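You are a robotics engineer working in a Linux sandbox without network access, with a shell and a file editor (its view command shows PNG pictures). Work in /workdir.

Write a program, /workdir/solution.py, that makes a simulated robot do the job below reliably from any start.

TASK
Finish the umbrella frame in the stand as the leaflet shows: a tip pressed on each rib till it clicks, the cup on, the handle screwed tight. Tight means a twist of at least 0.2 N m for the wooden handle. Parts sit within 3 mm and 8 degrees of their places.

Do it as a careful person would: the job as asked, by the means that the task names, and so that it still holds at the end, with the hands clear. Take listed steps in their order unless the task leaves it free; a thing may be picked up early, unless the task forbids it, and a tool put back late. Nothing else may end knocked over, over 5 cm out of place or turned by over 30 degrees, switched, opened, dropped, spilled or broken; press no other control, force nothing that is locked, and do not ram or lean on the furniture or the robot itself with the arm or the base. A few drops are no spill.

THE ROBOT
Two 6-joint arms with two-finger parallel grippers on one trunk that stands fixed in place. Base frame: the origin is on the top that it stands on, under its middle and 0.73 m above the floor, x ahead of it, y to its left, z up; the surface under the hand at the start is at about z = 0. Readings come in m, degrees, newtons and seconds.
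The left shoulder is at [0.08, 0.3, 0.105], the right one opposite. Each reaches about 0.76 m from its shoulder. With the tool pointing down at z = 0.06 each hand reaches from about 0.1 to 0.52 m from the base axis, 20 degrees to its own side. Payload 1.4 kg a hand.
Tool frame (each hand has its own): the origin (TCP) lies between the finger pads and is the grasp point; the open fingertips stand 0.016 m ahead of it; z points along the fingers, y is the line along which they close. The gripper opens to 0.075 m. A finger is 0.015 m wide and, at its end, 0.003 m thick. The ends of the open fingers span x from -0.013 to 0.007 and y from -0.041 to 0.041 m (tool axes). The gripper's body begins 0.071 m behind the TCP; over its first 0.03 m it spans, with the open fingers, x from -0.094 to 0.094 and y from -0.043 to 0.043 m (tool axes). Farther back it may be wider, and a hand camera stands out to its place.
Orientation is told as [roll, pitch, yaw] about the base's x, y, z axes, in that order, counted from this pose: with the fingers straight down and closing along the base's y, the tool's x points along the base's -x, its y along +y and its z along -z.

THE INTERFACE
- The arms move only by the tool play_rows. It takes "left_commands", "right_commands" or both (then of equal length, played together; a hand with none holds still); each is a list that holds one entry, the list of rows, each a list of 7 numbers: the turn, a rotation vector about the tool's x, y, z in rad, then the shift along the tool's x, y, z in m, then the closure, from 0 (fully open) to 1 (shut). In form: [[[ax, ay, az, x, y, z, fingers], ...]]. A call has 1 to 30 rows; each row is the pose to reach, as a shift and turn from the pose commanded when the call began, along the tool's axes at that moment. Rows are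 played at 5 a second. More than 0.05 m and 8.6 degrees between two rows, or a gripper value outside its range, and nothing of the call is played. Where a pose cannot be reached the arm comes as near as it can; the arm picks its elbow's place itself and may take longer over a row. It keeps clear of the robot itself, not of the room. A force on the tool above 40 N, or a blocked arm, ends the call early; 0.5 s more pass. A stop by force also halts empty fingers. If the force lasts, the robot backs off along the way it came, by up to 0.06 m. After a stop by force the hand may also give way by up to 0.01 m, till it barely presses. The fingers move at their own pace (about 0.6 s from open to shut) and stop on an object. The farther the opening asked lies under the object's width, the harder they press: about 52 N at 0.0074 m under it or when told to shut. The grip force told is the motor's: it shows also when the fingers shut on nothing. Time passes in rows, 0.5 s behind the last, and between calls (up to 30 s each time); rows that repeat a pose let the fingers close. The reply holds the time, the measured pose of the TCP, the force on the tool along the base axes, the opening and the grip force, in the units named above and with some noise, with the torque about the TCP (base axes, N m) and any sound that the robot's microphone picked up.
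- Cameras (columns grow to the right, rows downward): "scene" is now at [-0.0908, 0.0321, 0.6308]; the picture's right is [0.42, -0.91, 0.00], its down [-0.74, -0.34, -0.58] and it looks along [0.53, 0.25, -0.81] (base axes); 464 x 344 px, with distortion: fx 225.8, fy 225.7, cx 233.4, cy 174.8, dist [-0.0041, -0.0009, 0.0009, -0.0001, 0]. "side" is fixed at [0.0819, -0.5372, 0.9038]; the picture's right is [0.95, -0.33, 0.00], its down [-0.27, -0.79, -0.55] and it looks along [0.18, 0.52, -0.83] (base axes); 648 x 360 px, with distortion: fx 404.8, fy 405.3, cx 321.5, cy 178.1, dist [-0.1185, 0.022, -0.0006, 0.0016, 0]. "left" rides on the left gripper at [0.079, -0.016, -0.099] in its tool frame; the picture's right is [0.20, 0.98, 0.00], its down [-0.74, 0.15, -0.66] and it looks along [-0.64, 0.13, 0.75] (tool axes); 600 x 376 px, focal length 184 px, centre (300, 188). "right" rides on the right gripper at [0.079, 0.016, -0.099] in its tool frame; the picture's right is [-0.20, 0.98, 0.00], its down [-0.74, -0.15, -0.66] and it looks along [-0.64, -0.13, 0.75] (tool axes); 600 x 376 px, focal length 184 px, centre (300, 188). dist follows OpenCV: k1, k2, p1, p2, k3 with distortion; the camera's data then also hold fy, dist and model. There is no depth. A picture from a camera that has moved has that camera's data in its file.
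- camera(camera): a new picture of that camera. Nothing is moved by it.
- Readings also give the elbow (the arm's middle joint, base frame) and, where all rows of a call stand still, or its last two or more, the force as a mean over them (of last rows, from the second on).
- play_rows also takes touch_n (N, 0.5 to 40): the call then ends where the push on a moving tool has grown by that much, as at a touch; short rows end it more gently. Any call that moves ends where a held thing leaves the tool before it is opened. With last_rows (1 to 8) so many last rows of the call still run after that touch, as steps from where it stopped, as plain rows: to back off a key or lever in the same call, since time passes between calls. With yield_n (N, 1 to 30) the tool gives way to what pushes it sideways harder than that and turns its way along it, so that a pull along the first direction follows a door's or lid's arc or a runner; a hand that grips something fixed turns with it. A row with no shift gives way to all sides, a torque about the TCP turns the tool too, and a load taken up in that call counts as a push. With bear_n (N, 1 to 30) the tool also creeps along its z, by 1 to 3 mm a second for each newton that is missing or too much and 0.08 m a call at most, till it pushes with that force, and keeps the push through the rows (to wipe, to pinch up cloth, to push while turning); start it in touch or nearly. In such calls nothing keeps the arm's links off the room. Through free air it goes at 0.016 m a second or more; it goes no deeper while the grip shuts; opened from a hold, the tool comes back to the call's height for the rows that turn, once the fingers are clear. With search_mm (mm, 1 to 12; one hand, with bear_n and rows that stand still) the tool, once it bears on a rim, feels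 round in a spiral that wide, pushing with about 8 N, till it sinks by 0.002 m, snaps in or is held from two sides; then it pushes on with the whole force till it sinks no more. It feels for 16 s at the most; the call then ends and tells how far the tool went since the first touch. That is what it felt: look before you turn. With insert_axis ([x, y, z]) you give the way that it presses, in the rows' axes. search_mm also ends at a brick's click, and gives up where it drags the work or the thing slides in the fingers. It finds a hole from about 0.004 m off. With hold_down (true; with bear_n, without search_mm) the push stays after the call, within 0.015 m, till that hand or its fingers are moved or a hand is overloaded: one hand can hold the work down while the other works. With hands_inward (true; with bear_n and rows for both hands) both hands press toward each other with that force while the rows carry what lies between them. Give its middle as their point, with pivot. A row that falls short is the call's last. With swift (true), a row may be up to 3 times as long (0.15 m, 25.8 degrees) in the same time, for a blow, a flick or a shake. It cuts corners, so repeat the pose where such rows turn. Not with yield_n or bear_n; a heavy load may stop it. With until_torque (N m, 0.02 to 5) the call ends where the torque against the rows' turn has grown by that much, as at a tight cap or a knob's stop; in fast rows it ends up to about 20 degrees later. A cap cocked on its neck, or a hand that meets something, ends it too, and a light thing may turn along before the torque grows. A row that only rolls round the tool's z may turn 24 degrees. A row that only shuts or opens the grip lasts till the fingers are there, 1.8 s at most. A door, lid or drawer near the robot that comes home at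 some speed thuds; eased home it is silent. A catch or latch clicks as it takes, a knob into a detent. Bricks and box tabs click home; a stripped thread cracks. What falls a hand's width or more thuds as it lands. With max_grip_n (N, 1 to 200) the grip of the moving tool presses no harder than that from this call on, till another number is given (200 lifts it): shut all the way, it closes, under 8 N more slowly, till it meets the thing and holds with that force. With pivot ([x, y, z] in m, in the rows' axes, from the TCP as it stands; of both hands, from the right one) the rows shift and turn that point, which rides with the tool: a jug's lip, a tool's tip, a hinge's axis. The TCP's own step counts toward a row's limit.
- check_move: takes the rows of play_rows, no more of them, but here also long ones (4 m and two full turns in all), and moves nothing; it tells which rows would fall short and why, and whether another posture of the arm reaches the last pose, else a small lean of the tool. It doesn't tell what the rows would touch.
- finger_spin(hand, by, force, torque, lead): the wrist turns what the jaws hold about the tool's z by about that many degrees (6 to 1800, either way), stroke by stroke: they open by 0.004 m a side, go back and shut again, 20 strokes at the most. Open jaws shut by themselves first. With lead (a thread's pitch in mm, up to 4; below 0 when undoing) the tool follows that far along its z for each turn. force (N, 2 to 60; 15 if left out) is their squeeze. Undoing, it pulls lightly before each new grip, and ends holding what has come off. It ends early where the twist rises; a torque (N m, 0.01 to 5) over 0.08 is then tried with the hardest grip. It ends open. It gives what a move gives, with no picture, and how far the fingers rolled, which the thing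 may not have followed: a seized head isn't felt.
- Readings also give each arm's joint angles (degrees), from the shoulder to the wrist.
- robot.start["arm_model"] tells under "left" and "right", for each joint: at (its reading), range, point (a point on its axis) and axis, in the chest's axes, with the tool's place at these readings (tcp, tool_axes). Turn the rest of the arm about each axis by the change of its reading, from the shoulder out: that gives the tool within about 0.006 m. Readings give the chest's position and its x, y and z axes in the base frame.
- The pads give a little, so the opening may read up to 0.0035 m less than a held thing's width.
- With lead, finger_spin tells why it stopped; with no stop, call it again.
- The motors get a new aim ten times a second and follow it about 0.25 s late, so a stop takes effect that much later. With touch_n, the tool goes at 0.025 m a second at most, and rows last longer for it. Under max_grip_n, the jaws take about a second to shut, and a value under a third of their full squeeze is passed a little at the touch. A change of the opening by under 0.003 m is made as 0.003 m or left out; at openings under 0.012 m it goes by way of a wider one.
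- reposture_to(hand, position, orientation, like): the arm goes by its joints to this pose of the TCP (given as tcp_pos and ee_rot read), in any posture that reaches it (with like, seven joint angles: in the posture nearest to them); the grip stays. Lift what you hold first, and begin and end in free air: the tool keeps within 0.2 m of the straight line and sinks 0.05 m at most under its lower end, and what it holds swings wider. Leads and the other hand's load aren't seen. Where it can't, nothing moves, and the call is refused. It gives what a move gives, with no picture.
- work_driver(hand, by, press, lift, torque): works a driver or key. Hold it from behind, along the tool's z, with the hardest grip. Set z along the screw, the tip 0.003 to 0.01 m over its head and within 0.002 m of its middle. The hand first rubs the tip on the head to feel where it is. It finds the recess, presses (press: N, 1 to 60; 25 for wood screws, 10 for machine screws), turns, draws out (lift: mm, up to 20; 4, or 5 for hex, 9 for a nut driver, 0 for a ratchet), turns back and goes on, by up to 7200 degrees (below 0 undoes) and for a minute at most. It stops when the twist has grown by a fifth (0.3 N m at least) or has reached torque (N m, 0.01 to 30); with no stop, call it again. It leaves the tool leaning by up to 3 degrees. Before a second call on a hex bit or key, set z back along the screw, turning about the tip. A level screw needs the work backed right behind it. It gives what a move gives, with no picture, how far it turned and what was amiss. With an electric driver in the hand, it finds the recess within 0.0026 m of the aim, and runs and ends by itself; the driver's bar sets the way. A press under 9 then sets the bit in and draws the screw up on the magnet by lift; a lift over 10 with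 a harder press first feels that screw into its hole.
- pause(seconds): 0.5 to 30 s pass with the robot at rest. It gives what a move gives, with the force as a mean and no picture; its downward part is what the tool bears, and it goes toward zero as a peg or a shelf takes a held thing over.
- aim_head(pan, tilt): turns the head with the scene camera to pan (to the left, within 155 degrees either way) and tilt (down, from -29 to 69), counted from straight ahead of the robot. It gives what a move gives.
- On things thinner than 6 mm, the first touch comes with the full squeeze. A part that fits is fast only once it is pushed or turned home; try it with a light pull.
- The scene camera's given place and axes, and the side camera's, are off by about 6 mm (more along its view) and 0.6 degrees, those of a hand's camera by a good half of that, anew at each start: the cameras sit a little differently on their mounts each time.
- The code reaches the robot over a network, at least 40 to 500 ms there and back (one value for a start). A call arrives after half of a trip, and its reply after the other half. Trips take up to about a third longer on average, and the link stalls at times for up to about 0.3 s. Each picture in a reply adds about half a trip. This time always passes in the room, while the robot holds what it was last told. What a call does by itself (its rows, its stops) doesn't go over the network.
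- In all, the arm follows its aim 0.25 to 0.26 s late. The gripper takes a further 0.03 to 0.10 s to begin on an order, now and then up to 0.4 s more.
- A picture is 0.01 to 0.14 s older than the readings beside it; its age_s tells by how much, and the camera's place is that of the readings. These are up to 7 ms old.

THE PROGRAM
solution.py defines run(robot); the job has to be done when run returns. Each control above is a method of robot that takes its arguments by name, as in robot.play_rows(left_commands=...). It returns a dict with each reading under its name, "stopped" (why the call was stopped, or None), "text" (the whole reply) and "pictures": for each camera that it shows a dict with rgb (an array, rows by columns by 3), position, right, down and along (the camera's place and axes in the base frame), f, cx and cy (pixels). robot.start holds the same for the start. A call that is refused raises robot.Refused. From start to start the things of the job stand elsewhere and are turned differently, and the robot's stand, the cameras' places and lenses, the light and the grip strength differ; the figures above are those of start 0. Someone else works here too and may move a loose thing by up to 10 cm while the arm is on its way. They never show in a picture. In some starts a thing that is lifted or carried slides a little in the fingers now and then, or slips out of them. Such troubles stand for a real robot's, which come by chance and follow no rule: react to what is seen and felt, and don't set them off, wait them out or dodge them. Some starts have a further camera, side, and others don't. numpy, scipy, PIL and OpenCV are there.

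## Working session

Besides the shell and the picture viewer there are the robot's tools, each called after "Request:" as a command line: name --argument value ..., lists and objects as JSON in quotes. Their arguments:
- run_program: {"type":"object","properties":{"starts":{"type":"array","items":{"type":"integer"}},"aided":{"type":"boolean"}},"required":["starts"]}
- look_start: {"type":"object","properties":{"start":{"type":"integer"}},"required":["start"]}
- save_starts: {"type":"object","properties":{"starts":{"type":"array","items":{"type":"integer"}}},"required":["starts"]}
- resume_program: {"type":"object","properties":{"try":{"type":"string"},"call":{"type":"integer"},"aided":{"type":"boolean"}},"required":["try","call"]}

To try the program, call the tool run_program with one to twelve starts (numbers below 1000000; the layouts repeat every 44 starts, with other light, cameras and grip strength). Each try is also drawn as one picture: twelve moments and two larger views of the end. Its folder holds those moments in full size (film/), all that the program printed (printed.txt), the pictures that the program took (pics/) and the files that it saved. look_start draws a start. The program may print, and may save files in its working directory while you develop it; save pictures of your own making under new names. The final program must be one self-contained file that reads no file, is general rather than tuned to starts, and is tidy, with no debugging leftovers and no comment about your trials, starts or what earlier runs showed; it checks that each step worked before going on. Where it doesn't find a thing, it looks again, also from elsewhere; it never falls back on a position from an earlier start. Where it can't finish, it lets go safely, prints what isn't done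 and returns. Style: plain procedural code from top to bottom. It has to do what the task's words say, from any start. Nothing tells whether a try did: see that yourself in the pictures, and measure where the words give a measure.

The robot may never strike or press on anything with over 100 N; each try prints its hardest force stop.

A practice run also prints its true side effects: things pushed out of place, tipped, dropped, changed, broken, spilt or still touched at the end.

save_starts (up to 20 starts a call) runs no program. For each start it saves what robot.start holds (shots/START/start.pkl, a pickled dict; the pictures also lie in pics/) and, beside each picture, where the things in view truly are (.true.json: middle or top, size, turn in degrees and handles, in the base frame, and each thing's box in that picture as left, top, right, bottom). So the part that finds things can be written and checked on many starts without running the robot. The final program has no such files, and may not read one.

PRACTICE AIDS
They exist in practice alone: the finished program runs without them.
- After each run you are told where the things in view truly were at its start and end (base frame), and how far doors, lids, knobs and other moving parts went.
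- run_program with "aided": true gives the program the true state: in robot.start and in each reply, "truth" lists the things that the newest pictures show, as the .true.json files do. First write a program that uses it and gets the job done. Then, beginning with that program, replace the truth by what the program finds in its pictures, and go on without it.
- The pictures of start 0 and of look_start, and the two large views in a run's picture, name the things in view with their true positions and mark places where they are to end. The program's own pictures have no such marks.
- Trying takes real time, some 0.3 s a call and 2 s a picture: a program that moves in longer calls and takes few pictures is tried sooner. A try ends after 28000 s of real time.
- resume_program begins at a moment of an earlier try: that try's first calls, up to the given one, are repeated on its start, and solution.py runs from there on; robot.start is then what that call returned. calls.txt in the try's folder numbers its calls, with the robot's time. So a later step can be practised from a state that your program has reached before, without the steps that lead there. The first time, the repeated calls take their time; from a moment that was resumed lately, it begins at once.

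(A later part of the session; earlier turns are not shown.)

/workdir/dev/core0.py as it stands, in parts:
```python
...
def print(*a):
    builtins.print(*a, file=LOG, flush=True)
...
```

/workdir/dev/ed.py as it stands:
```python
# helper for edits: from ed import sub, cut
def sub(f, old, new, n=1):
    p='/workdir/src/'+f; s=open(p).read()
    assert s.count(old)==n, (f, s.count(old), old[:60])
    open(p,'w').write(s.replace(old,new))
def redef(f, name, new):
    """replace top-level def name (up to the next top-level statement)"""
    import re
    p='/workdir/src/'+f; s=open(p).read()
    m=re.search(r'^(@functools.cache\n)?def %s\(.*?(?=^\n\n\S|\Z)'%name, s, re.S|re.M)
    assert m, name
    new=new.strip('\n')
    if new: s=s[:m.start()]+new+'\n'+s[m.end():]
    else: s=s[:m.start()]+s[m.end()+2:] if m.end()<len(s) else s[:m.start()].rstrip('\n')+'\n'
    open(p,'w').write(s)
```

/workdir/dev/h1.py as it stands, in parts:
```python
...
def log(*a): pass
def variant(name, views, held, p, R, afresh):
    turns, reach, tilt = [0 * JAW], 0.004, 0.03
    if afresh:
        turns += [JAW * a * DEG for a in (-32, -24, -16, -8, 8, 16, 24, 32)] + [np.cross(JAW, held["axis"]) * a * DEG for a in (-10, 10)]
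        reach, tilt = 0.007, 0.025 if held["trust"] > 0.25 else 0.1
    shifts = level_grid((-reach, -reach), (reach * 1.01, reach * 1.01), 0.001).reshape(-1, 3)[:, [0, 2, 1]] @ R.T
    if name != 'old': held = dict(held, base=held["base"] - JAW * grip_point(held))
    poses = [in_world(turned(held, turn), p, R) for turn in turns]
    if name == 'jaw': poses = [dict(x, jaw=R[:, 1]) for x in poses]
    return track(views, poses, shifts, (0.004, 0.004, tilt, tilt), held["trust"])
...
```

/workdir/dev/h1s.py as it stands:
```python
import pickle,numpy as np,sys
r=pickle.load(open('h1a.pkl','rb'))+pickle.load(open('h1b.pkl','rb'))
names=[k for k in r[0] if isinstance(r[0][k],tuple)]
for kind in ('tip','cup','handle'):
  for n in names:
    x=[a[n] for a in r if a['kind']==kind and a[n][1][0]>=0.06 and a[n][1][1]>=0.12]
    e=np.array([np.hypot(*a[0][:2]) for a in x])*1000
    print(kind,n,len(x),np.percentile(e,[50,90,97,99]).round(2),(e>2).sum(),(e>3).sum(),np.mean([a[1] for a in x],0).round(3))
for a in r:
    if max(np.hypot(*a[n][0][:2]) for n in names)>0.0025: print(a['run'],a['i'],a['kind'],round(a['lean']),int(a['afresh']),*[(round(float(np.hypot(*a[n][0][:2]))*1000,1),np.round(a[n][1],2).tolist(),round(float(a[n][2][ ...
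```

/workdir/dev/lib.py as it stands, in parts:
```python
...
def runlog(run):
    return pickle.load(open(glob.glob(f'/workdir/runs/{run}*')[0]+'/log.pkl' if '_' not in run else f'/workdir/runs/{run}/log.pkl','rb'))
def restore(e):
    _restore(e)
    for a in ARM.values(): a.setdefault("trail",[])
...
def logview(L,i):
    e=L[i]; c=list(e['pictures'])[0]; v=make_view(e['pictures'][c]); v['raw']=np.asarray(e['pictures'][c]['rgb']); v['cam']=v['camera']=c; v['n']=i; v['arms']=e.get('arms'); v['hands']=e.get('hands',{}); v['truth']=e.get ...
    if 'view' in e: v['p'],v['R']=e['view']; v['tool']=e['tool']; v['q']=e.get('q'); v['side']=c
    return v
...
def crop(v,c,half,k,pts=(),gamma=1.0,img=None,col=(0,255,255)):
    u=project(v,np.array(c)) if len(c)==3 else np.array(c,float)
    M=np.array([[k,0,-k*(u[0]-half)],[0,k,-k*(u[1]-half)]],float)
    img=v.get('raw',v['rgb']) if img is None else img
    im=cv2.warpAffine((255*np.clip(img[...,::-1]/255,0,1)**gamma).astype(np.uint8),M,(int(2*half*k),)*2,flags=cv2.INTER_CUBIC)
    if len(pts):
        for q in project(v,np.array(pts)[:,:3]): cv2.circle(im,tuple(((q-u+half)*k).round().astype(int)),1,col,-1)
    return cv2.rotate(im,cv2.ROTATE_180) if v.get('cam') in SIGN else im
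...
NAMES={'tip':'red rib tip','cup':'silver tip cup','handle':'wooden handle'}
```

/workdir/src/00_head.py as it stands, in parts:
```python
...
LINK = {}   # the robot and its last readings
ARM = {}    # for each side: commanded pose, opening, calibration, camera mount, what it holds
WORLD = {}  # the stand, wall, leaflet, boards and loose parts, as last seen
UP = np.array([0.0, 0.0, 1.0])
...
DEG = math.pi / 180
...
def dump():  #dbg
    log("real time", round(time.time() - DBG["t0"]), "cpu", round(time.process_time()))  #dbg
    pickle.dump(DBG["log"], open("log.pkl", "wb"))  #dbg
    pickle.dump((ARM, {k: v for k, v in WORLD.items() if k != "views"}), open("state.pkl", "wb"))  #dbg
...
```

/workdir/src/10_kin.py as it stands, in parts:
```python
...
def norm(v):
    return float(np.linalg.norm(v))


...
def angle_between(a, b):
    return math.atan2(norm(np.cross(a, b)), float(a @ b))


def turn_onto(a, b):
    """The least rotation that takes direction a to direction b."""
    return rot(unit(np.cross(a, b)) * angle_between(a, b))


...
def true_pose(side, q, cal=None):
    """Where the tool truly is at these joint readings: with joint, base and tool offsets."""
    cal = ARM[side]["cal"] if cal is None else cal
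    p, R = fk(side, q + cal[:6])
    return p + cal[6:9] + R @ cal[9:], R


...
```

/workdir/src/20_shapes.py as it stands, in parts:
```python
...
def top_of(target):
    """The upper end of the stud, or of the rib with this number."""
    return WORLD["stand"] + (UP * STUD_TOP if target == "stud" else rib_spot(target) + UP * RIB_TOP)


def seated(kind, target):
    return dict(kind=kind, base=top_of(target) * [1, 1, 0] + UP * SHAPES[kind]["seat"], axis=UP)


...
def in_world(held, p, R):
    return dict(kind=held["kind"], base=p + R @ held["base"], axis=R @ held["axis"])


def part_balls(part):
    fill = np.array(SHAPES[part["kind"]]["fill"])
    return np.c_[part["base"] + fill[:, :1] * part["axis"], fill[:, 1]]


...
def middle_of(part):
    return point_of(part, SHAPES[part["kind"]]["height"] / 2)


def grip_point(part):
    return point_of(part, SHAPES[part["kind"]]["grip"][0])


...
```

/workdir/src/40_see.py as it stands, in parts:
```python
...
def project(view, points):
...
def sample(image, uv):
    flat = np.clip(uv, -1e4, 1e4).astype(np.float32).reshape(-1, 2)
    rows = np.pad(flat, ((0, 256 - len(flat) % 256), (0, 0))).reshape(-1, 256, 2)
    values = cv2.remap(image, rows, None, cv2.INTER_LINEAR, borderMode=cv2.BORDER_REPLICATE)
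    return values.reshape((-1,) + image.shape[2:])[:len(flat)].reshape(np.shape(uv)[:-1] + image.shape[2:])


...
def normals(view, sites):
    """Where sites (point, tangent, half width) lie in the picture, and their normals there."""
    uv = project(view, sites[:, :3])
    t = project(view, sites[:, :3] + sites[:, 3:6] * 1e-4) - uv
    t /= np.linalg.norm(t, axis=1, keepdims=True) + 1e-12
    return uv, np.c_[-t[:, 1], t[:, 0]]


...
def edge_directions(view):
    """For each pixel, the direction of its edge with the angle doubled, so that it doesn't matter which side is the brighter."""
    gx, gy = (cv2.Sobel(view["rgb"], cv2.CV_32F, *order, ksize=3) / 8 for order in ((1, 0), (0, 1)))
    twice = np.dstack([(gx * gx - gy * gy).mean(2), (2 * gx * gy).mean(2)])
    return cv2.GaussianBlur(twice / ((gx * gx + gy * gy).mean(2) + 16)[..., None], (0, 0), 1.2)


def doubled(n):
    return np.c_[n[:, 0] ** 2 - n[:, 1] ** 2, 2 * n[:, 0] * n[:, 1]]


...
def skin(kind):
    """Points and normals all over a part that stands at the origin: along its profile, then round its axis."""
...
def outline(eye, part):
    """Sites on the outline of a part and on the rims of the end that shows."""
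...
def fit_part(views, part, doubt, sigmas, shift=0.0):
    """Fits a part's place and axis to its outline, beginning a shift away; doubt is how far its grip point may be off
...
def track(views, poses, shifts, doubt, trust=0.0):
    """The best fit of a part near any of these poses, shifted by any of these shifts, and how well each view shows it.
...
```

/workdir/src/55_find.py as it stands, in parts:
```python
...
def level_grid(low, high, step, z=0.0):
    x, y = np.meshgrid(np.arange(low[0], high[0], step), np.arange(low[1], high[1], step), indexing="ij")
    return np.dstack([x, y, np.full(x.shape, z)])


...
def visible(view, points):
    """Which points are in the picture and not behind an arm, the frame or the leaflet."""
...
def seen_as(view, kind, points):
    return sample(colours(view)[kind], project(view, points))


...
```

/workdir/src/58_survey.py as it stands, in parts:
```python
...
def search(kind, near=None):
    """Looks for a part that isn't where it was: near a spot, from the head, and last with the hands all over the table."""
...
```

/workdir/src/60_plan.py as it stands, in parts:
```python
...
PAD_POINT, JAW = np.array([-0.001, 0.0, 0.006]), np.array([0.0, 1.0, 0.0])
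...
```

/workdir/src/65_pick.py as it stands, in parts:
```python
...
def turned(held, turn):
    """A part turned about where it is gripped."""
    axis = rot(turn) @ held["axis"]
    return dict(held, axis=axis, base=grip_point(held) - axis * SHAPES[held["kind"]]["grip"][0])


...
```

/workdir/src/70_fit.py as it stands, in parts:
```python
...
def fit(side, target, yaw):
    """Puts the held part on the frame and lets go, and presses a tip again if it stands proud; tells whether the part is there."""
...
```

```bash
cd /workdir/dev && cp bak/048/40_see.py ../src/40_see.py && cat > h2.py <<'E'
exec(open('/workdir/dev/lib.py').read())
ims=[]
for a in sys.argv[1:]:
    run,i=a.split(':'); i=int(i); L=runlog(run)
    own,other=logview(L,i-1),logview(L,i); side=own['cam']; restore(L[i+1]); held=ARM[side]['held']; LINK['reply']=None
    restore(L[i]); p,R=true_pose(side,own['q']); part=in_world(held,p,R)
    for v in (own,other):
        ims.append(crop(v,middle_of(part),40 if held['kind']=='tip' else 70,4 if held['kind']=='tip' else 320/140,outline(v['p'],part)))
    del L
ims+=[ims[0]*0]*(-len(ims)%4)
cv2.imwrite('a.png',np.vstack([np.hstack(ims[i:i+4]) for i in range(0,len(ims),4)]))
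E
python3 h2.py 049_start60:98 049_start62:105 050_start69:863 050_start69:328 049_start53:521 049_start62:433; P="." W=200 ./sm 050 69 845 880 | grep -v "locate\|touch\|settle" | head -24
```

```text
[846 1631s] again handle [100. 65. 16.] yaw 154 tilt 87 s0.71 f0.41 err [-3.4 -2.3 0.7] 87 [0.49] moved [-1.4 -0.6 0.8]
[852 1644s] come down True [-0.4 2.1 3.2] [-2.3, 6.9, 14.4]
[853 1644s] again handle [100. 63. 15.] yaw 154 tilt 87 s0.71 f0.41 err [-2.2 -1. -0.1] 87 [0.48] moved [ 0.1 -1.9 -0.8]
[853 1644s] between: miss [-1.8 -3.1 -1.9]
[856 1650s] hover left stud 0.81 yaw 300 lean 73 [ 55. -35. 117. 25. 86. 2.]
[859 1658s] watch right [0.84, 0.79, 0.79] 65
[863 1663s] held [ 0.9 -6.8 14.5] [ 0.0919 -0.0118 0.9957] [0.28 0.14] in tool [-5.3 -0.2 19.4] 75 | true [-7.2 12.8 -6.6] 59
[870 1678s] held [ 2.4 -3.3 5.4] [-0.0165 0.0154 0.9997] [0.28 0.09] in tool [-6.7 -0.3 22.1] 74 | true [-5.1 10.2 -6.6] 63
[870 1678s] watch right [0.79, 0.79, 0.76] 60
[874 1684s] held [ 1.4 -2.9 5.5] [ 0.0087 -0.0253 0.9996] [0.31 0.12] in tool [-8.6 -0.3 23.1] 77 | true [-5.3 9.4 -5.5] 63
[874 1684s] watch right [0.84, 0.79, 0.79] 62
[878 1691s] held [ 3.6 -8.9 5.8] [-0.0124 0.0621 0.998 ] [0.38 0.05] in tool [-10.2 0.6 25.1] 72 | true [-2.8 6.1 -4.2] 63
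[878 1691s] watch right [0.79, 0.79, 0.76] 60
```

View /workdir/dev/a.png

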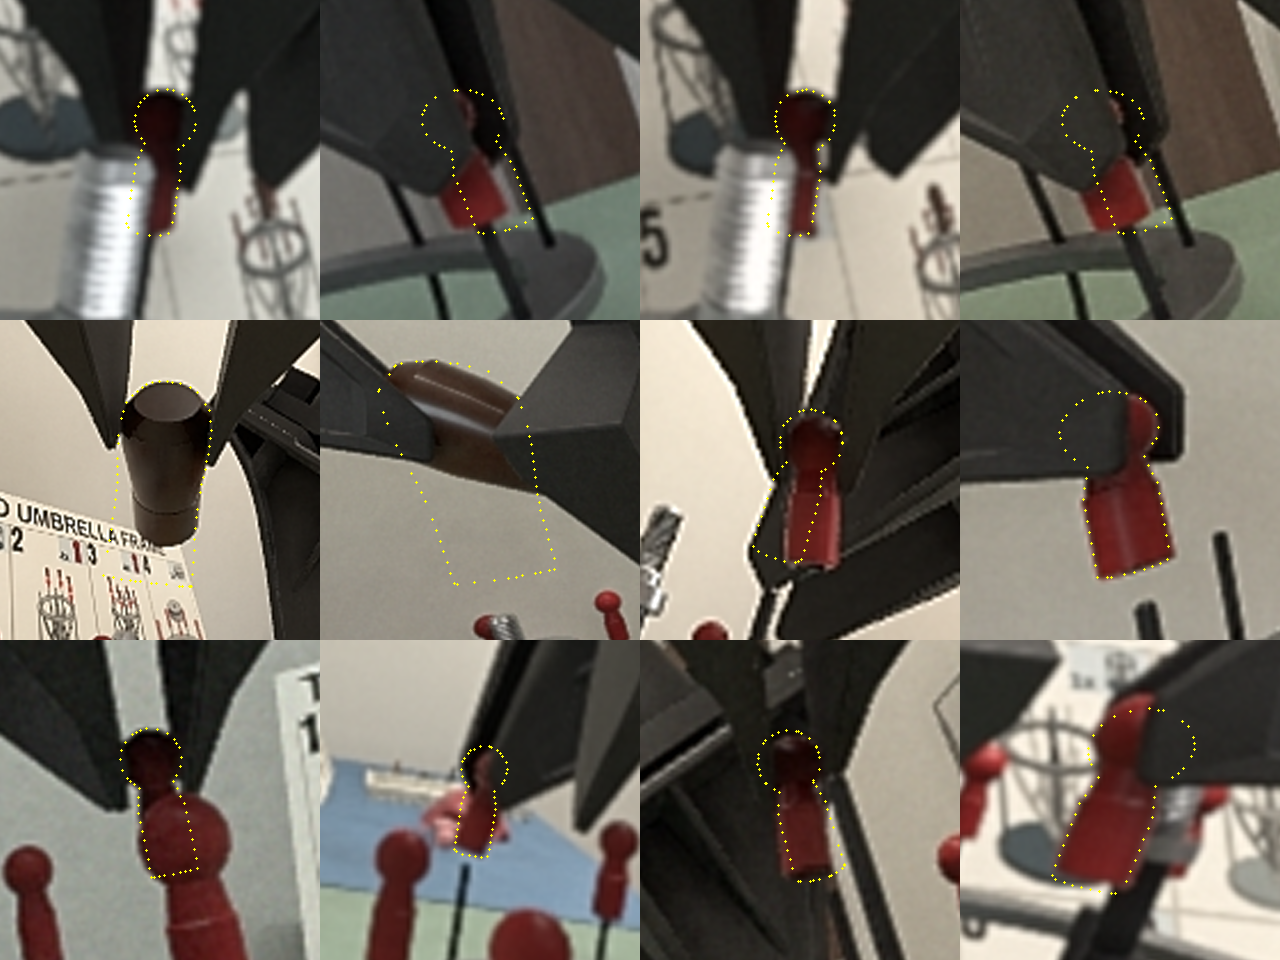

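```bash
cd /workdir/dev && python3 - <<'E'
s=open('h1.py').read()
a=s.index('def variant'); b=s.index('out=[]')
s=s[:a]+'''
def covers(view, part):
    if part["kind"] == "cup": return 0.0
    points = part["base"] + (skin(part["kind"])[2:-2:2, :-1:8, :3].reshape(-1, 3) * [0.7, 0.7, 1]) @ turn_onto(UP, part["axis"]).T
    shown = visible(view, points)
    return float((seen_as(view, part["kind"], points) * shown).sum() / max(shown.sum(), 10))
def track2(views, poses, shifts, doubt, trust, n, cw):
    def surprise(part):
        return trust * (1 - math.exp(-(angle_between(part["axis"], poses[0]["axis"]) / (12 * DEG)) ** 2))
    scores = np.zeros((len(poses), len(shifts))) - [[surprise(pose)] for pose in poses]
    for view in views:
        directions = edge_directions(view)
        for i, pose in enumerate(poses):
            sites = outline(view["p"], pose)
            nn, shown = normals(view, sites)[1], visible(view, sites[:, :3])
            met = sample(directions, project(view, sites[:, :3] + shifts[:, None]))
            scores[i] += (met * doubled(nn)).sum(2) @ shown / max(shown.sum(), 25)
            if pose["kind"] != "cup":
                scores[i] += 0.4 * seen_as(view, pose["kind"], part_balls(pose)[:, :3] + shifts[:, None]).mean(1)
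    fits = []
    for tried in range(n):
        i, k = np.unravel_index(scores[:None if tried else 1].argmax(), scores.shape)
        fits.append(fit_part(views, poses[i], doubt, (2.5, 2, 1.5, 1, 1), shifts[k]))
        scores[i, np.linalg.norm(shifts - shifts[k], axis=1) < 0.002] = -np.inf
    return max(fits, key=lambda fit: sum(fit[1]) - surprise(fit[0]) + cw * sum(covers(view, fit[0]) for view in views))
def variant(name, views, held, p, R, afresh):
    turns, reach, tilt = [0 * JAW], 0.004, 0.03
    if afresh or name in ('all','wide'):
        turns += [JAW * a * DEG for a in (-32, -24, -16, -8, 8, 16, 24, 32)] + [np.cross(JAW, held["axis"]) * a * DEG for a in (-10, 10)]
        reach, tilt = 0.007, 0.025 if held["trust"] > 0.25 else 0.1
    if name=='wide':
        turns += [JAW * a * DEG for a in (-88,-76,-64,-52,-42,42,52,64,76,88)] + [np.cross(JAW, held["axis"]) * a * DEG for a in (-20, 20)]
    shifts = level_grid((-reach, -reach), (reach * 1.01, reach * 1.01), 0.001).reshape(-1, 3)[:, [0, 2, 1]] @ R.T
    held = dict(held, base=held["base"] - JAW * grip_point(held))
    poses = [in_world(turned(held, turn), p, R) for turn in turns]
    if name=='mid': return track(views, poses, shifts, (0.004, 0.004, tilt, tilt), held["trust"])
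    return track2(views, poses, shifts, (0.004, 0.004, tilt, tilt), held["trust"], 4 if name in('multi','col') else 6, 0 if name=='multi' else 0.5)
'''+s[b:]
open('h1.py','w').write(s)
E
export OMP_NUM_THREADS=1 OPENBLAS_NUM_THREADS=1 V=mid,multi,col,wide
(time python3 h1.py h1a.pkl 050_start74 050_start73 043_start26 050_start69 049_start60 048_start46 049_start57 049_start61) > h1a.out 2>&1 &
(time python3 h1.py h1b.pkl 048_start48 049_start58 049_start62 050_start64 043_start75 049_start53 049_start56 050_start68) > h1b.out 2>&1; wait; cat h1a.out h1b.out | grep -v "^$\|user\|sys"; python3 h1s.py | head -60
```

```text
real	4m54.431s
real	3m59.678s
tip mid 558 [0.64 1.4  2.12 4.05] 21 11 [0.405 0.49 ]
tip multi 560 [0.64 1.42 2.22 3.82] 22 10 [0.407 0.497]
tip col 560 [0.65 1.41 2.01 2.99] 17 6 [0.407 0.497]
tip wide 559 [0.67 1.42 1.93 2.33] 11 2 [0.415 0.511]
cup mid 52 [0.54 0.9  1.13 1.19] 0 0 [0.415 0.406]
cup multi 52 [0.53 0.94 1.1  1.31] 0 0 [0.418 0.41 ]
cup col 52 [0.53 0.94 1.1  1.31] 0 0 [0.418 0.41 ]
cup wide 52 [0.54 0.91 1.12 1.35] 0 0 [0.419 0.409]
handle mid 65 [ 0.69 12.5  14.75 15.15] 12 9 [0.425 0.508]
handle multi 69 [ 0.72 14.49 15.87 16.99] 16 13 [0.422 0.496]
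handle col 69 [ 0.72 14.49 15.87 16.52] 16 13 [0.422 0.495]
handle wide 72 [0.47 1.19 2.02 2.06] 3 0 [0.495 0.567]
050_start73 93 tip 41 0 (3.7, [0.47, 0.32], 0.8) (0.5, [0.32, 0.53], 0.8) (0.5, [0.32, 0.53], 0.8) (0.5, [0.32, 0.52], 0.7)
043_start26 297 tip 70 0 (0.7, [0.18, 0.57], 1.8) (0.7, [0.18, 0.57], 1.8) (0.7, [0.18, 0.57], 1.8) (2.6, [0.52, 0.45], 0.7)
043_start26 302 tip 70 0 (0.9, [0.2, 0.41], 1.7) (2.5, [0.17, 0.49], 0.1) (2.5, [0.17, 0.49], 0.1) (1.8, [0.47, 0.43], 0.7)
043_start26 306 tip 70 1 (2.9, [0.55, 0.33], 1.1) (2.9, [0.56, 0.33], 1.0) (2.9, [0.56, 0.33], 1.0) (3.0, [0.57, 0.34], 0.9)
043_start26 311 tip 72 0 (4.2, [0.16, 0.44], -0.3) (4.2, [0.16, 0.44], -0.3) (1.8, [0.16, 0.41], 1.9) (2.6, [0.52, 0.41], 0.8)
043_start26 317 tip 72 0 (3.2, [0.23, 0.04], 0.3) (2.2, [0.25, 0.07], 0.7) (2.2, [0.25, 0.07], 0.7) (1.4, [0.45, 0.08], 1.0)
043_start26 324 tip 72 1 (3.5, [0.28, 0.07], 0.7) (4.2, [0.17, 0.31], -0.3) (4.2, [0.17, 0.31], -0.3) (3.3, [0.27, 0.11], 0.9)
050_start69 328 tip 82 0 (3.2, [0.21, 0.54], 1.0) (3.2, [0.21, 0.54], 1.0) (3.2, [0.21, 0.54], 1.0) (0.7, [0.34, 0.61], -0.4)
050_start69 335 tip 82 0 (3.9, [0.23, 0.52], 1.9) (3.9, [0.23, 0.52], 1.9) (3.9, [0.23, 0.52], 1.9) (0.2, [0.27, 0.62], 0.4)
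050_start69 863 handle 73 1 (14.7, [0.28, 0.14], 0.8) (14.7, [0.28, 0.14], 0.8) (14.7, [0.28, 0.14], 0.8) (0.5, [0.68, 0.46], 0.3)
050_start69 870 handle 75 0 (11.4, [0.28, 0.07], 0.9) (11.4, [0.28, 0.08], 0.9) (11.4, [0.28, 0.08], 0.9) (0.2, [0.66, 0.57], 0.2)
050_start69 874 handle 75 0 (15.4, [0.28, 0.22], 0.7) (15.4, [0.28, 0.22], 0.7) (15.4, [0.28, 0.22], 0.7) (0.4, [0.7, 0.63], 0.2)
050_start69 878 handle 75 0 (9.0, [0.31, 0.07], 1.2) (11.0, [0.3, 0.09], 0.8) (11.0, [0.3, 0.09], 0.8) (0.4, [0.68, 0.55], 0.2)
050_start69 882 handle 75 1 (9.3, [0.31, 0.12], 0.8) (14.4, [0.27, 0.22], 0.6) (14.4, [0.27, 0.22], 0.6) (0.4, [0.6, 0.57], 0.1)
050_start69 888 handle 74 0 (12.1, [0.27, 0.28], 0.7) (12.1, [0.27, 0.28], 0.7) (12.1, [0.27, 0.28], 0.7) (0.2, [0.59, 0.58], 0.1)
050_start69 895 handle 74 0 (12.5, [0.31, 0.17], 0.4) (13.5, [0.32, 0.16], 0.3) (12.5, [0.31, 0.17], 0.4) (0.4, [0.64, 0.6], 0.2)
050_start69 902 handle 74 0 (12.5, [0.18, 0.2], 0.6) (12.5, [0.3, 0.24], 0.6) (12.5, [0.3, 0.24], 0.6) (0.7, [0.6, 0.61], 0.2)
050_start69 908 handle 74 1 (12.9, [0.31, 0.13], 0.4) (12.9, [0.31, 0.13], 0.4) (12.9, [0.31, 0.13], 0.4) (1.1, [0.59, 0.44], 0.0)
050_start69 915 handle 73 0 (13.8, [0.25, 0.15], 0.1) (16.7, [0.26, 0.27], 0.1) (16.0, [0.28, 0.25], -0.2) (0.4, [0.67, 0.58], 0.2)
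050_start69 920 handle 73 0 (12.0, [0.34, 0.12], 0.9) (15.3, [0.29, 0.25], -0.2) (15.3, [0.29, 0.25], -0.2) (0.1, [0.67, 0.58], 0.2)
050_start69 923 handle 73 0 (15.0, [0.28, 0.14], 0.5) (12.6, [0.34, 0.12], 0.9) (15.6, [0.28, 0.17], 0.5) (0.5, [0.68, 0.57], 0.2)
050_start69 927 handle 73 0 (13.2, [0.33, 0.14], 0.8) (17.6, [0.31, 0.21], 0.3) (17.6, [0.31, 0.21], 0.3) (0.9, [0.67, 0.59], 0.2)
050_start69 932 handle 73 0 (13.2, [0.38, 0.1], 0.9) (12.2, [0.34, 0.16], 1.0) (12.2, [0.34, 0.16], 1.0) (0.8, [0.67, 0.62], 0.2)
050_start69 935 handle 73 0 (13.4, [0.34, 0.1], 0.8) (15.9, [0.28, 0.17], 0.5) (15.9, [0.28, 0.17], 0.5) (0.3, [0.65, 0.56], 0.2)
050_start69 938 handle 73 0 (14.3, [0.28, 0.1], 0.6) (15.6, [0.31, 0.18], 0.5) (9.9, [0.4, 0.05], 0.9) (0.5, [0.68, 0.43], 0.3)
049_start60 98 tip 40 0 (4.9, [0.39, 0.24], 0.8) (0.9, [0.19, 0.49], 0.2) (0.9, [0.19, 0.49], 0.1) (0.9, [0.19, 0.49], 0.1)
049_start60 118 tip 34 0 (0.7, [0.23, 0.38], 1.4) (3.8, [0.39, 0.24], 2.0) (0.7, [0.23, 0.38], 1.4) (1.1, [0.32, 0.34], 0.2)
049_start60 272 tip 39 0 (0.4, [0.34, 0.35], -0.1) (4.1, [0.49, 0.27], 0.9) (0.4, [0.34, 0.35], -0.1) (0.5, [0.32, 0.3], 0.0)
049_start57 177 tip 40 0 (0.3, [0.35, 0.43], -1.0) (3.5, [0.49, 0.4], -1.2) (0.3, [0.35, 0.43], -1.0) (0.3, [0.35, 0.43], -0.9)
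049_start62 105 tip 40 0 (4.1, [0.41, 0.24], 1.0) (0.4, [0.31, 0.44], 0.8) (0.4, [0.31, 0.44], 0.8) (0.4, [0.31, 0.44], 0.8)
049_start62 126 tip 40 0 (4.4, [0.39, 0.23], 1.4) (0.2, [0.32, 0.46], 1.2) (0.2, [0.32, 0.46], 1.2) (0.6, [0.3, 0.49], 0.7)
049_start62 433 tip 81 0 (5.4, [0.2, 0.37], 0.1) (5.4, [0.19, 0.39], 0.1) (5.4, [0.19, 0.39], 0.1) (5.6, [0.22, 0.37], -0.2)
049_start62 452 tip 80 0 (4.9, [0.28, 0.31], -1.3) (4.9, [0.27, 0.32], -1.3) (4.9, [0.27, 0.32], -1.3) (4.6, [0.26, 0.32], -0.8)
049_start53 521 tip 60 0 (3.2, [0.51, 0.28], -0.9) (3.1, [0.53, 0.28], -0.9) (3.1, [0.53, 0.28], -0.9) (1.0, [0.44, 0.51], -0.6)
049_start53 525 tip 60 0 (2.7, [0.49, 0.25], -0.8) (2.7, [0.51, 0.25], -0.8) (2.7, [0.51, 0.25], -0.8) (0.9, [0.45, 0.48], -0.2)
049_start53 541 tip 60 0 (2.7, [0.25, 0.28], -0.9) (2.7, [0.26, 0.28], -0.9) (2.7, [0.26, 0.28], -0.9) (0.6, [0.38, 0.51], -1.1)
049_start53 551 tip 60 0 (4.0, [0.28, 0.22], -1.2) (2.1, [0.24, 0.4], -0.7) (2.1, [0.24, 0.4], -0.7) (1.3, [0.18, 0.57], -0.2)
```

```bash
cd /workdir/dev && python3 - <<'E'
import pickle,numpy as np
r=pickle.load(open('h1a.pkl','rb'))+pickle.load(open('h1b.pkl','rb'))
for kind in ('tip','cup','handle'):
  for af in (1,0):
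    for n in ('mid','col','wide'):
      e=np.abs([a[n][3] for a in r if a['kind']==kind and a['afresh']==af and a[n][1][0]>=0.06 and a[n][1][1]>=0.12])
      z=np.abs([a[n][0][2]*1000 for a in r if a['kind']==kind and a['afresh']==af and a[n][1][0]>=0.06 and a[n][1][1]>=0.12])
      print(kind,af,n,len(e),np.percentile(e,[50,90,97,100]).round(1),(e>6).sum(),'z',np.percentile(z,[50,90,99,100]).round(1))
for a in r:
    if abs(a['wide'][3])>6: print(a['run'],a['i'],a['kind'],round(a['lean']),int(a['afresh']),*[(round(float(a[n][3])),np.round(a[n][1],2).tolist()) for n in ('mid','wide')])
E
```

```text
tip 1 mid 151 [ 1.2  3.7  7.2 14.8] 8 z [1.  1.5 1.9 2. ]
tip 1 col 152 [1.4 5.  7.4 9.3] 12 z [1.1 1.6 1.9 4.7]
tip 1 wide 151 [1.3 4.5 7.2 9.3] 10 z [1.1 1.6 1.8 1.8]
tip 0 mid 407 [ 1.6  7.2 13.4 25.4] 56 z [1.1 1.6 2.1 3.2]
tip 0 col 408 [ 1.6  7.2 13.3 25.4] 55 z [1.1 1.6 2.1 2.5]
tip 0 wide 408 [ 1.5  6.   7.8 14.3] 41 z [1.1 1.6 2.  2.2]
cup 1 mid 16 [0.4 0.6 0.8 0.9] 0 z [0.9 1.3 1.4 1.4]
cup 1 col 16 [0.4 0.6 0.8 0.9] 0 z [0.9 1.3 1.4 1.4]
cup 1 wide 16 [0.4 0.6 0.8 0.9] 0 z [0.9 1.3 1.4 1.4]
cup 0 mid 36 [0.4 0.9 1.  1.1] 0 z [1.3 1.4 1.7 1.7]
cup 0 col 36 [0.4 0.9 1.1 1.3] 0 z [1.3 1.4 1.7 1.7]
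cup 0 wide 36 [0.5 0.9 1.1 1.2] 0 z [1.3 1.4 1.7 1.7]
handle 1 mid 11 [ 0.3 53.7 58.3 60.3] 2 z [1.  6.6 8.5 8.7]
handle 1 col 12 [ 0.3 59.7 60.5 60.6] 3 z [1.1 8.  8.6 8.7]
handle 1 wide 12 [0.3 0.5 0.7 0.8] 0 z [0.9 1.4 1.5 1.6]
handle 0 mid 54 [ 0.5 58.8 60.9 61.8] 7 z [1.  5.4 7.7 7.9]
handle 0 col 57 [ 0.5 59.  61.  61.8] 10 z [1.  7.  8.6 9.3]
handle 0 wide 60 [0.4 0.8 1.  1.5] 0 z [0.9 1.4 1.7 1.8]
050_start74 335 tip -47 0 (-3, [0.17, 0.72]) (7, [0.24, 0.77])
050_start73 317 tip 89 0 (-7, [0.46, 0.51]) (-6, [0.47, 0.52])
050_start73 323 tip 89 0 (-8, [0.48, 0.56]) (-7, [0.48, 0.57])
043_start26 324 tip 72 1 (-23, [0.28, 0.07]) (-9, [0.27, 0.11])
050_start69 348 tip 82 0 (-15, [0.25, 0.49]) (-14, [0.26, 0.5])
049_start60 124 tip 34 1 (5, [0.38, 0.41]) (6, [0.39, 0.4])
049_start60 185 tip 32 0 (-11, [0.4, 0.31]) (-11, [0.4, 0.28])
049_start60 188 tip 32 0 (-11, [0.39, 0.24]) (-11, [0.4, 0.25])
049_start60 194 tip 32 0 (-9, [0.32, 0.22]) (-10, [0.32, 0.24])
049_start60 199 tip 32 0 (-8, [0.32, 0.21]) (-8, [0.32, 0.22])
049_start60 204 tip 32 0 (-7, [0.31, 0.22]) (-7, [0.31, 0.22])
049_start60 209 tip 32 0 (-7, [0.31, 0.22]) (-8, [0.32, 0.22])
049_start60 214 tip 32 0 (-7, [0.33, 0.21]) (-7, [0.34, 0.21])
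048_start46 124 tip 40 1 (7, [0.54, 0.47]) (7, [0.55, 0.47])
048_start46 132 tip 31 0 (-7, [0.5, 0.37]) (-7, [0.5, 0.37])
048_start46 141 tip 31 0 (-7, [0.5, 0.23]) (-7, [0.51, 0.22])
048_start46 146 tip 31 0 (-8, [0.48, 0.26]) (-8, [0.49, 0.26])
048_start46 151 tip 31 0 (-7, [0.5, 0.24]) (-8, [0.5, 0.23])
048_start46 156 tip 31 0 (-7, [0.48, 0.26]) (-7, [0.5, 0.27])
048_start46 520 tip 70 1 (-9, [0.57, 0.4]) (-9, [0.58, 0.4])
048_start46 525 tip 70 0 (-11, [0.53, 0.44]) (-10, [0.52, 0.42])
048_start46 531 tip 70 0 (-10, [0.35, 0.36]) (-10, [0.39, 0.35])
048_start46 536 tip 70 0 (-11, [0.44, 0.37]) (-9, [0.44, 0.38])
048_start46 541 tip 70 0 (-10, [0.45, 0.38]) (-9, [0.47, 0.41])
049_start61 81 tip 26 0 (1, [0.25, 0.36]) (7, [0.38, 0.35])
049_start61 116 tip 32 0 (-7, [0.29, 0.46]) (-8, [0.27, 0.46])
049_start61 119 tip 32 0 (-7, [0.28, 0.32]) (-8, [0.29, 0.33])
049_start61 125 tip 32 0 (-6, [0.34, 0.3]) (-6, [0.35, 0.29])
049_start61 130 tip 32 0 (-6, [0.31, 0.26]) (-6, [0.34, 0.3])
049_start58 123 tip 40 1 (7, [0.57, 0.52]) (7, [0.57, 0.52])
049_start58 131 tip 32 0 (-8, [0.56, 0.32]) (-8, [0.56, 0.33])
049_start58 134 tip 32 0 (-8, [0.55, 0.43]) (-8, [0.55, 0.43])
049_start58 140 tip 32 0 (-6, [0.55, 0.26]) (-6, [0.55, 0.27])
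049_start58 145 tip 32 0 (-6, [0.55, 0.28]) (-6, [0.55, 0.29])
049_start58 229 tip 40 1 (0, [0.62, 0.5]) (6, [0.61, 0.57])
049_start62 132 tip 40 1 (0, [0.32, 0.61]) (9, [0.38, 0.54])
049_start62 143 tip 34 0 (-2, [0.32, 0.66]) (6, [0.42, 0.59])
049_start62 149 tip 34 0 (-2, [0.28, 0.59]) (7, [0.4, 0.46])
049_start62 238 tip 39 0 (0, [0.32, 0.59]) (6, [0.36, 0.63])
050_start64 126 tip 27 0 (1, [0.27, 0.43]) (6, [0.31, 0.47])
050_start64 216 tip 39 0 (0, [0.38, 0.35]) (7, [0.39, 0.39])
050_start64 781 tip 58 0 (-1, [0.27, 0.36]) (7, [0.21, 0.38])
043_start75 164 tip 39 1 (0, [0.5, 0.37]) (7, [0.55, 0.42])
043_start75 175 tip 39 0 (0, [0.42, 0.23]) (7, [0.46, 0.26])
043_start75 217 tip 39 0 (0, [0.49, 0.43]) (7, [0.55, 0.45])
049_start53 131 tip 39 0 (0, [0.35, 0.42]) (7, [0.41, 0.44])
049_start53 167 tip 39 0 (-1, [0.38, 0.44]) (8, [0.25, 0.64])
049_start53 345 tip 100 1 (-7, [0.16, 0.47]) (-7, [0.16, 0.47])
049_start53 492 tip 67 0 (-19, [0.57, 0.28]) (6, [0.58, 0.55])
049_start53 496 tip 67 1 (-15, [0.56, 0.36]) (6, [0.57, 0.47])
049_start53 531 tip 60 0 (-12, [0.31, 0.26]) (8, [0.43, 0.43])
049_start56 72 tip 28 1 (1, [0.52, 0.47]) (6, [0.49, 0.51])
```

```bash
cd /workdir/dev && python3 - <<'E'
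import sys; sys.path.insert(0,'/workdir/dev')
from ed import sub, redef
redef('40_see.py','track','''def covers(view, part):
    """How much of a part's body a view shows in the part's colour; the cup's wall has none of its own."""
    points = part["base"] + (skin(part["kind"])[2:-2:2, :-1:8, :3].reshape(-1, 3) * [0.7, 0.7, 1]) @ turn_onto(UP, part["axis"]).T
    shown = visible(view, points)
    return 1.0 if part["kind"] == "cup" else float((seen_as(view, part["kind"], points) * shown).sum() / max(shown.sum(), 10))


def track(views, poses, shifts, doubt, trust=0.0):
    """The best fit of a part near any of these poses, shifted by any of these shifts, and how well each view shows it.
    The first pose is the expected one; a fit with another axis has to be better by the trust in that."""
    def surprise(part):
        return trust * (1 - math.exp(-(angle_between(part["axis"], poses[0]["axis"]) / (10 * DEG)) ** 2))

    scores, fits = np.zeros((len(poses), len(shifts))) - [[surprise(pose)] for pose in poses], []
    for view in views:
        directions = edge_directions(view)
        for i, pose in enumerate(poses):
            sites = outline(view["p"], pose)
            n, shown = normals(view, sites)[1], visible(view, sites[:, :3])
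            met = sample(directions, project(view, sites[:, :3] + shifts[:, None]))
            scores[i] += (met * doubled(n)).sum(2) @ shown / max(shown.sum(), 25)
            if pose["kind"] != "cup":
                scores[i] += 0.4 * seen_as(view, pose["kind"], part_balls(pose)[:, :3] + shifts[:, None]).mean(1)
    for _ in range(3 * len(views)):
        i, k = np.unravel_index(scores[:None if fits else 1].argmax(), scores.shape)
        fits.append(fit_part(views, poses[i], doubt, (2.5, 2, 1.5, 1, 1), shifts[k]))
        scores[i, np.linalg.norm(shifts - shifts[k], axis=1) < 0.002] = -np.inf
    return max(fits, key=lambda fit: sum(fit[1]) + 0.5 * sum(covers(view, fit[0]) for view in views) - surprise(fit[0]))
''')
E
cat > h3.py <<'E'
# sits on bare and tipped ribs, in the views taken after a release
exec(open('/workdir/dev/lib.py').read())
def log(*a): pass
out=[]
for run in sys.argv[2:]:
    L=runlog(run); done=set()
    for l in open(f'/workdir/runs/{run}/log.txt'):
        m=re.search(r'sits (left|right) (\w+) (\w+)',l)
        if not m: continue
        i=int(l[1:].split()[0]); kind=m[2]; target=m[3] if m[3]=='stud' else int(m[3])
        for j in (i,i-1):
            if j in done or not L[j]['tag'].startswith('picture') or L[j].get('score',0)<0.22: continue
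            done.add(j); v=logview(L,j); restore(L[j])
            st=[t for t in L[j]['truth']+L[j-1].get('truth',[]) if t['name']=='frame stand']
            if not st: continue
            off=np.array(st[0]['centre'])*[1,1,0]-WORLD['stand']
            cases=[(kind,target)]+[('tip',k) for k in range(8) if k not in WORLD['tipped'] and k!=target and kind=='tip'][:3]+([('handle','stud')] if kind=='cup' else [('cup','stud')] if kind=='tip' and len(WORLD['tipped'])>5 else [])
            for kk,k in cases:
                ts=[np.array(t['centre']) for e in L[j-1:j+2] for t in e.get('truth',[]) if t['name']==NAMES[kk] and norm((np.array(t['centre'])-off-top_of(k))[:2])<0.005 and t['centre'][2]>0.18]
                shifts = np.outer(np.arange(-0.002, 0.014, 0.001), UP); w=dict(v,target=k)
                part, scores = track([w], [seated(kk, k)], shifts, (0.0004, 0.003, 0.02, 0.02))
                out.append(dict(run=run,j=j,kind=kk,k=k,own=j!=i,there=bool(ts),score=scores[0],cov=covers(w,part),h=(middle_of(part)[2]-ts[0][2])*1000 if ts else 0,lat=norm((part['base']-top_of(k))[:2])*1000))
    del L
pickle.dump(out,open(sys.argv[1],'wb'))
E
export OMP_NUM_THREADS=1 OPENBLAS_NUM_THREADS=1
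(python3 h3.py h3a.pkl 050_start74 050_start73 043_start26 050_start69 049_start60 048_start46 049_start57 049_start61 050_start76 050_start72 050_start71) > h1a.out 2>&1 &
(python3 h3.py h3b.pkl 048_start48 049_start58 049_start62 050_start64 043_start75 049_start53 049_start56 050_start68 050_start63 050_start66 049_start54) > h1b.out 2>&1; wait; cat h1a.out h1b.out; python3 - <<'E'
import pickle,numpy as np
r=pickle.load(open('h3a.pkl','rb'))+pickle.load(open('h3b.pkl','rb'))
for kind in ('tip','cup','handle'):
  for own in (0,1):
    for there in (1,0):
      x=[a for a in r if a['kind']==kind and a['there']==there and a['own']==own]
      if x: print(kind,'own' if own else 'other','there' if there else 'bare',len(x),'score',np.percentile([a['score'] for a in x],[0,3,10,50,90,97,100]).round(2),'cov',np.percentile([a['cov'] for a in x],[0,3,10,50,90,97,100]).round(2),'h',np.percentile([a['h'] for a in x],[0,3,50,97,100]).round(1))
for a in r:
    if not a['there'] and a['score']>0.2 and a['cov']>0.4 or a['there'] and a['score']>0.2 and (a['cov']<0.6 or abs(a['h'])>2): print({k:(round(float(v),2) if isinstance(v,float) else v) for k,v in a.items()})
E
```

```text
tip other there 187 score [0.23 0.32 0.39 0.56 0.7  0.74 0.77] cov [0.57 0.65 0.79 0.94 1.   1.   1.  ] h [-0.9  0.2  0.7  1.3  1.7]
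tip other bare 425 score [0.   0.   0.01 0.09 0.22 0.27 0.41] cov [0.   0.   0.   0.   0.05 0.46 0.97] h [0. 0. 0. 0. 0.]
tip own there 189 score [0.26 0.32 0.39 0.53 0.69 0.74 0.76] cov [0.29 0.73 0.82 0.94 1.   1.   1.  ] h [-9.  -0.7  0.7  1.4  1.8]
tip own bare 429 score [0.   0.   0.01 0.09 0.22 0.27 0.4 ] cov [0.   0.   0.   0.   0.01 0.31 0.94] h [0. 0. 0. 0. 0.]
cup other there 22 score [0.28 0.28 0.29 0.39 0.45 0.48 0.49] cov [1. 1. 1. 1. 1. 1. 1.] h [0.3 0.4 0.8 1.  1. ]
cup other bare 52 score [0.08 0.09 0.1  0.19 0.29 0.34 0.4 ] cov [1. 1. 1. 1. 1. 1. 1.] h [0. 0. 0. 0. 0.]
cup own there 22 score [0.28 0.28 0.33 0.38 0.48 0.5  0.5 ] cov [1. 1. 1. 1. 1. 1. 1.] h [0.9 0.9 1.1 1.4 1.5]
cup own bare 53 score [0.03 0.05 0.07 0.13 0.25 0.28 0.29] cov [1. 1. 1. 1. 1. 1. 1.] h [0. 0. 0. 0. 0.]
handle other there 43 score [0.36 0.41 0.44 0.55 0.64 0.67 0.7 ] cov [0.27 0.57 0.75 0.95 0.99 0.99 1.  ] h [-1.1 -0.8  0.9  1.1  1.2]
handle other bare 22 score [0.1  0.11 0.11 0.19 0.28 0.32 0.32] cov [0.01 0.02 0.03 0.11 0.28 0.29 0.31] h [0. 0. 0. 0. 0.]
handle own there 10 score [0.42 0.44 0.49 0.62 0.67 0.67 0.68] cov [0.5  0.52 0.55 0.94 0.95 0.97 0.98] h [0.4 0.4 0.8 2.4 2.9]
handle own bare 22 score [0.06 0.07 0.07 0.09 0.19 0.2  0.2 ] cov [0.   0.   0.01 0.02 0.04 0.08 0.14] h [0. 0. 0. 0. 0.]
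{'run': '050_start74', 'j': 498, 'kind': 'cup', 'k': 'stud', 'own': False, 'there': False, 'score': 0.22, 'cov': 1.0, 'h': 0, 'lat': 0.56}
{'run': '050_start74', 'j': 497, 'kind': 'cup', 'k': 'stud', 'own': True, 'there': False, 'score': 0.28, 'cov': 1.0, 'h': 0, 'lat': 0.75}
{'run': '050_start74', 'j': 586, 'kind': 'cup', 'k': 'stud', 'own': True, 'there': False, 'score': 0.2, 'cov': 1.0, 'h': 0, 'lat': 0.08}
{'run': '050_start73', 'j': 340, 'kind': 'tip', 'k': 2, 'own': False, 'there': False, 'score': 0.37, 'cov': 0.97, 'h': 0, 'lat': 0.54}
{'run': '050_start73', 'j': 362, 'kind': 'tip', 'k': 4, 'own': False, 'there': True, 'score': 0.41, 'cov': 0.59, 'h': 1.66, 'lat': 0.43}
{'run': '050_start73', 'j': 465, 'kind': 'cup', 'k': 'stud', 'own': False, 'there': False, 'score': 0.36, 'cov': 1.0, 'h': 0, 'lat': 0.72}
{'run': '050_start73', 'j': 573, 'kind': 'cup', 'k': 'stud', 'own': False, 'there': False, 'score': 0.26, 'cov': 1.0, 'h': 0, 'lat': 0.06}
{'run': '043_start26', 'j': 792, 'kind': 'handle', 'k': 'stud', 'own': True, 'there': True, 'score': 0.54, 'cov': 0.55, 'h': 0.38, 'lat': 0.66}
{'run': '050_start69', 'j': 760, 'kind': 'cup', 'k': 'stud', 'own': False, 'there': False, 'score': 0.2, 'cov': 1.0, 'h': 0, 'lat': 0.23}
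{'run': '050_start69', 'j': 759, 'kind': 'cup', 'k': 'stud', 'own': True, 'there': False, 'score': 0.23, 'cov': 1.0, 'h': 0, 'lat': 0.4}
{'run': '050_start69', 'j': 779, 'kind': 'cup', 'k': 'stud', 'own': False, 'there': False, 'score': 0.4, 'cov': 1.0, 'h': 0, 'lat': 0.37}
{'run': '049_start60', 'j': 219, 'kind': 'tip', 'k': 6, 'own': False, 'there': True, 'score': 0.41, 'cov': 0.58, 'h': -0.11, 'lat': 0.29}
{'run': '049_start60', 'j': 234, 'kind': 'tip', 'k': 6, 'own': False, 'there': True, 'score': 0.38, 'cov': 0.57, 'h': 0.28, 'lat': 0.32}
{'run': '049_start60', 'j': 549, 'kind': 'cup', 'k': 'stud', 'own': False, 'there': False, 'score': 0.26, 'cov': 1.0, 'h': 0, 'lat': 0.95}
{'run': '048_start46', 'j': 369, 'kind': 'tip', 'k': 7, 'own': True, 'there': False, 'score': 0.23, 'cov': 0.49, 'h': 0, 'lat': 0.37}
{'run': '048_start46', 'j': 452, 'kind': 'cup', 'k': 'stud', 'own': False, 'there': False, 'score': 0.2, 'cov': 1.0, 'h': 0, 'lat': 0.19}
{'run': '048_start46', 'j': 545, 'kind': 'tip', 'k': 7, 'own': True, 'there': True, 'score': 0.28, 'cov': 0.29, 'h': -9.0, 'lat': 0.42}
{'run': '048_start46', 'j': 867, 'kind': 'handle', 'k': 'stud', 'own': False, 'there': True, 'score': 0.62, 'cov': 0.27, 'h': 0.92, 'lat': 1.02}
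{'run': '049_start57', 'j': 278, 'kind': 'tip', 'k': 6, 'own': True, 'there': False, 'score': 0.32, 'cov': 0.74, 'h': 0, 'lat': 1.74}
{'run': '049_start57', 'j': 417, 'kind': 'cup', 'k': 'stud', 'own': False, 'there': False, 'score': 0.33, 'cov': 1.0, 'h': 0, 'lat': 0.13}
{'run': '049_start57', 'j': 487, 'kind': 'cup', 'k': 'stud', 'own': True, 'there': False, 'score': 0.27, 'cov': 1.0, 'h': 0, 'lat': 0.08}
{'run': '049_start61', 'j': 374, 'kind': 'cup', 'k': 'stud', 'own': False, 'there': False, 'score': 0.21, 'cov': 1.0, 'h': 0, 'lat': 0.12}
{'run': '050_start76', 'j': 416, 'kind': 'tip', 'k': 1, 'own': True, 'there': False, 'score': 0.29, 'cov': 0.41, 'h': 0, 'lat': 0.45}
{'run': '050_start72', 'j': 480, 'kind': 'cup', 'k': 'stud', 'own': True, 'there': False, 'score': 0.29, 'cov': 1.0, 'h': 0, 'lat': 0.49}
{'run': '050_start72', 'j': 649, 'kind': 'handle', 'k': 'stud', 'own': True, 'there': True, 'score': 0.42, 'cov': 0.5, 'h': 2.88, 'lat': 2.51}
{'run': '049_start62', 'j': 465, 'kind': 'tip', 'k': 3, 'own': True, 'there': True, 'score': 0.28, 'cov': 0.85, 'h': -3.84, 'lat': 1.3}
{'run': '049_start62', 'j': 672, 'kind': 'tip', 'k': 5, 'own': False, 'there': True, 'score': 0.38, 'cov': 0.58, 'h': 0.31, 'lat': 0.14}
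{'run': '049_start62', 'j': 672, 'kind': 'cup', 'k': 'stud', 'own': False, 'there': False, 'score': 0.26, 'cov': 1.0, 'h': 0, 'lat': 0.35}
{'run': '050_start64', 'j': 448, 'kind': 'cup', 'k': 'stud', 'own': False, 'there': False, 'score': 0.29, 'cov': 1.0, 'h': 0, 'lat': 1.03}
{'run': '050_start64', 'j': 788, 'kind': 'cup', 'k': 'stud', 'own': True, 'there': False, 'score': 0.21, 'cov': 1.0, 'h': 0, 'lat': 0.4}
{'run': '043_start75', 'j': 411, 'kind': 'cup', 'k': 'stud', 'own': True, 'there': False, 'score': 0.21, 'cov': 1.0, 'h': 0, 'lat': 0.21}
{'run': '049_start53', 'j': 556, 'kind': 'cup', 'k': 'stud', 'own': False, 'there': False, 'score': 0.22, 'cov': 1.0, 'h': 0, 'lat': 0.04}
{'run': '049_start56', 'j': 396, 'kind': 'cup', 'k': 'stud', 'own': False, 'there': False, 'score': 0.25, 'cov': 1.0, 'h': 0, 'lat': 0.25}
{'run': '050_start68', 'j': 372, 'kind': 'cup', 'k': 'stud', 'own': False, 'there': False, 'score': 0.25, 'cov': 1.0, 'h': 0, 'lat': 0.4}
{'run': '050_start68', 'j': 420, 'kind': 'cup', 'k': 'stud', 'own': True, 'there': False, 'score': 0.28, 'cov': 1.0, 'h': 0, 'lat': 0.71}
{'run': '050_start68', 'j': 862, 'kind': 'handle', 'k': 'stud', 'own': False, 'there': True, 'score': 0.55, 'cov': 0.56, 'h': 0.32, 'lat': 0.2}
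{'run': '050_start63', 'j': 438, 'kind': 'cup', 'k': 'stud', 'own': False, 'there': False, 'score': 0.29, 'cov': 1.0, 'h': 0, 'lat': 0.64}
{'run': '050_start63', 'j': 492, 'kind': 'cup', 'k': 'stud', 'own': False, 'there': False, 'score': 0.29, 'cov': 1.0, 'h': 0, 'lat': 0.22}
{'run': '050_start66', 'j': 419, 'kind': 'cup', 'k': 'stud', 'own': False, 'there': False, 'score': 0.23, 'cov': 1.0, 'h': 0, 'lat': 1.0}
{'run': '050_start66', 'j': 470, 'kind': 'cup', 'k': 'stud', 'own': False, 'there': False, 'score': 0.3, 'cov': 1.0, 'h': 0, 'lat': 0.28}
{'run': '049_start54', 'j': 555, 'kind': 'cup', 'k': 'stud', 'own': True, 'there': False, 'score': 0.26, 'cov': 1.0, 'h': 0, 'lat': 0.29}
{'run': '049_start54', 'j': 689, 'kind': 'cup', 'k': 'stud', 'own': True, 'there': False, 'score': 0.25, 'cov': 1.0, 'h': 0, 'lat': 0.51}
```

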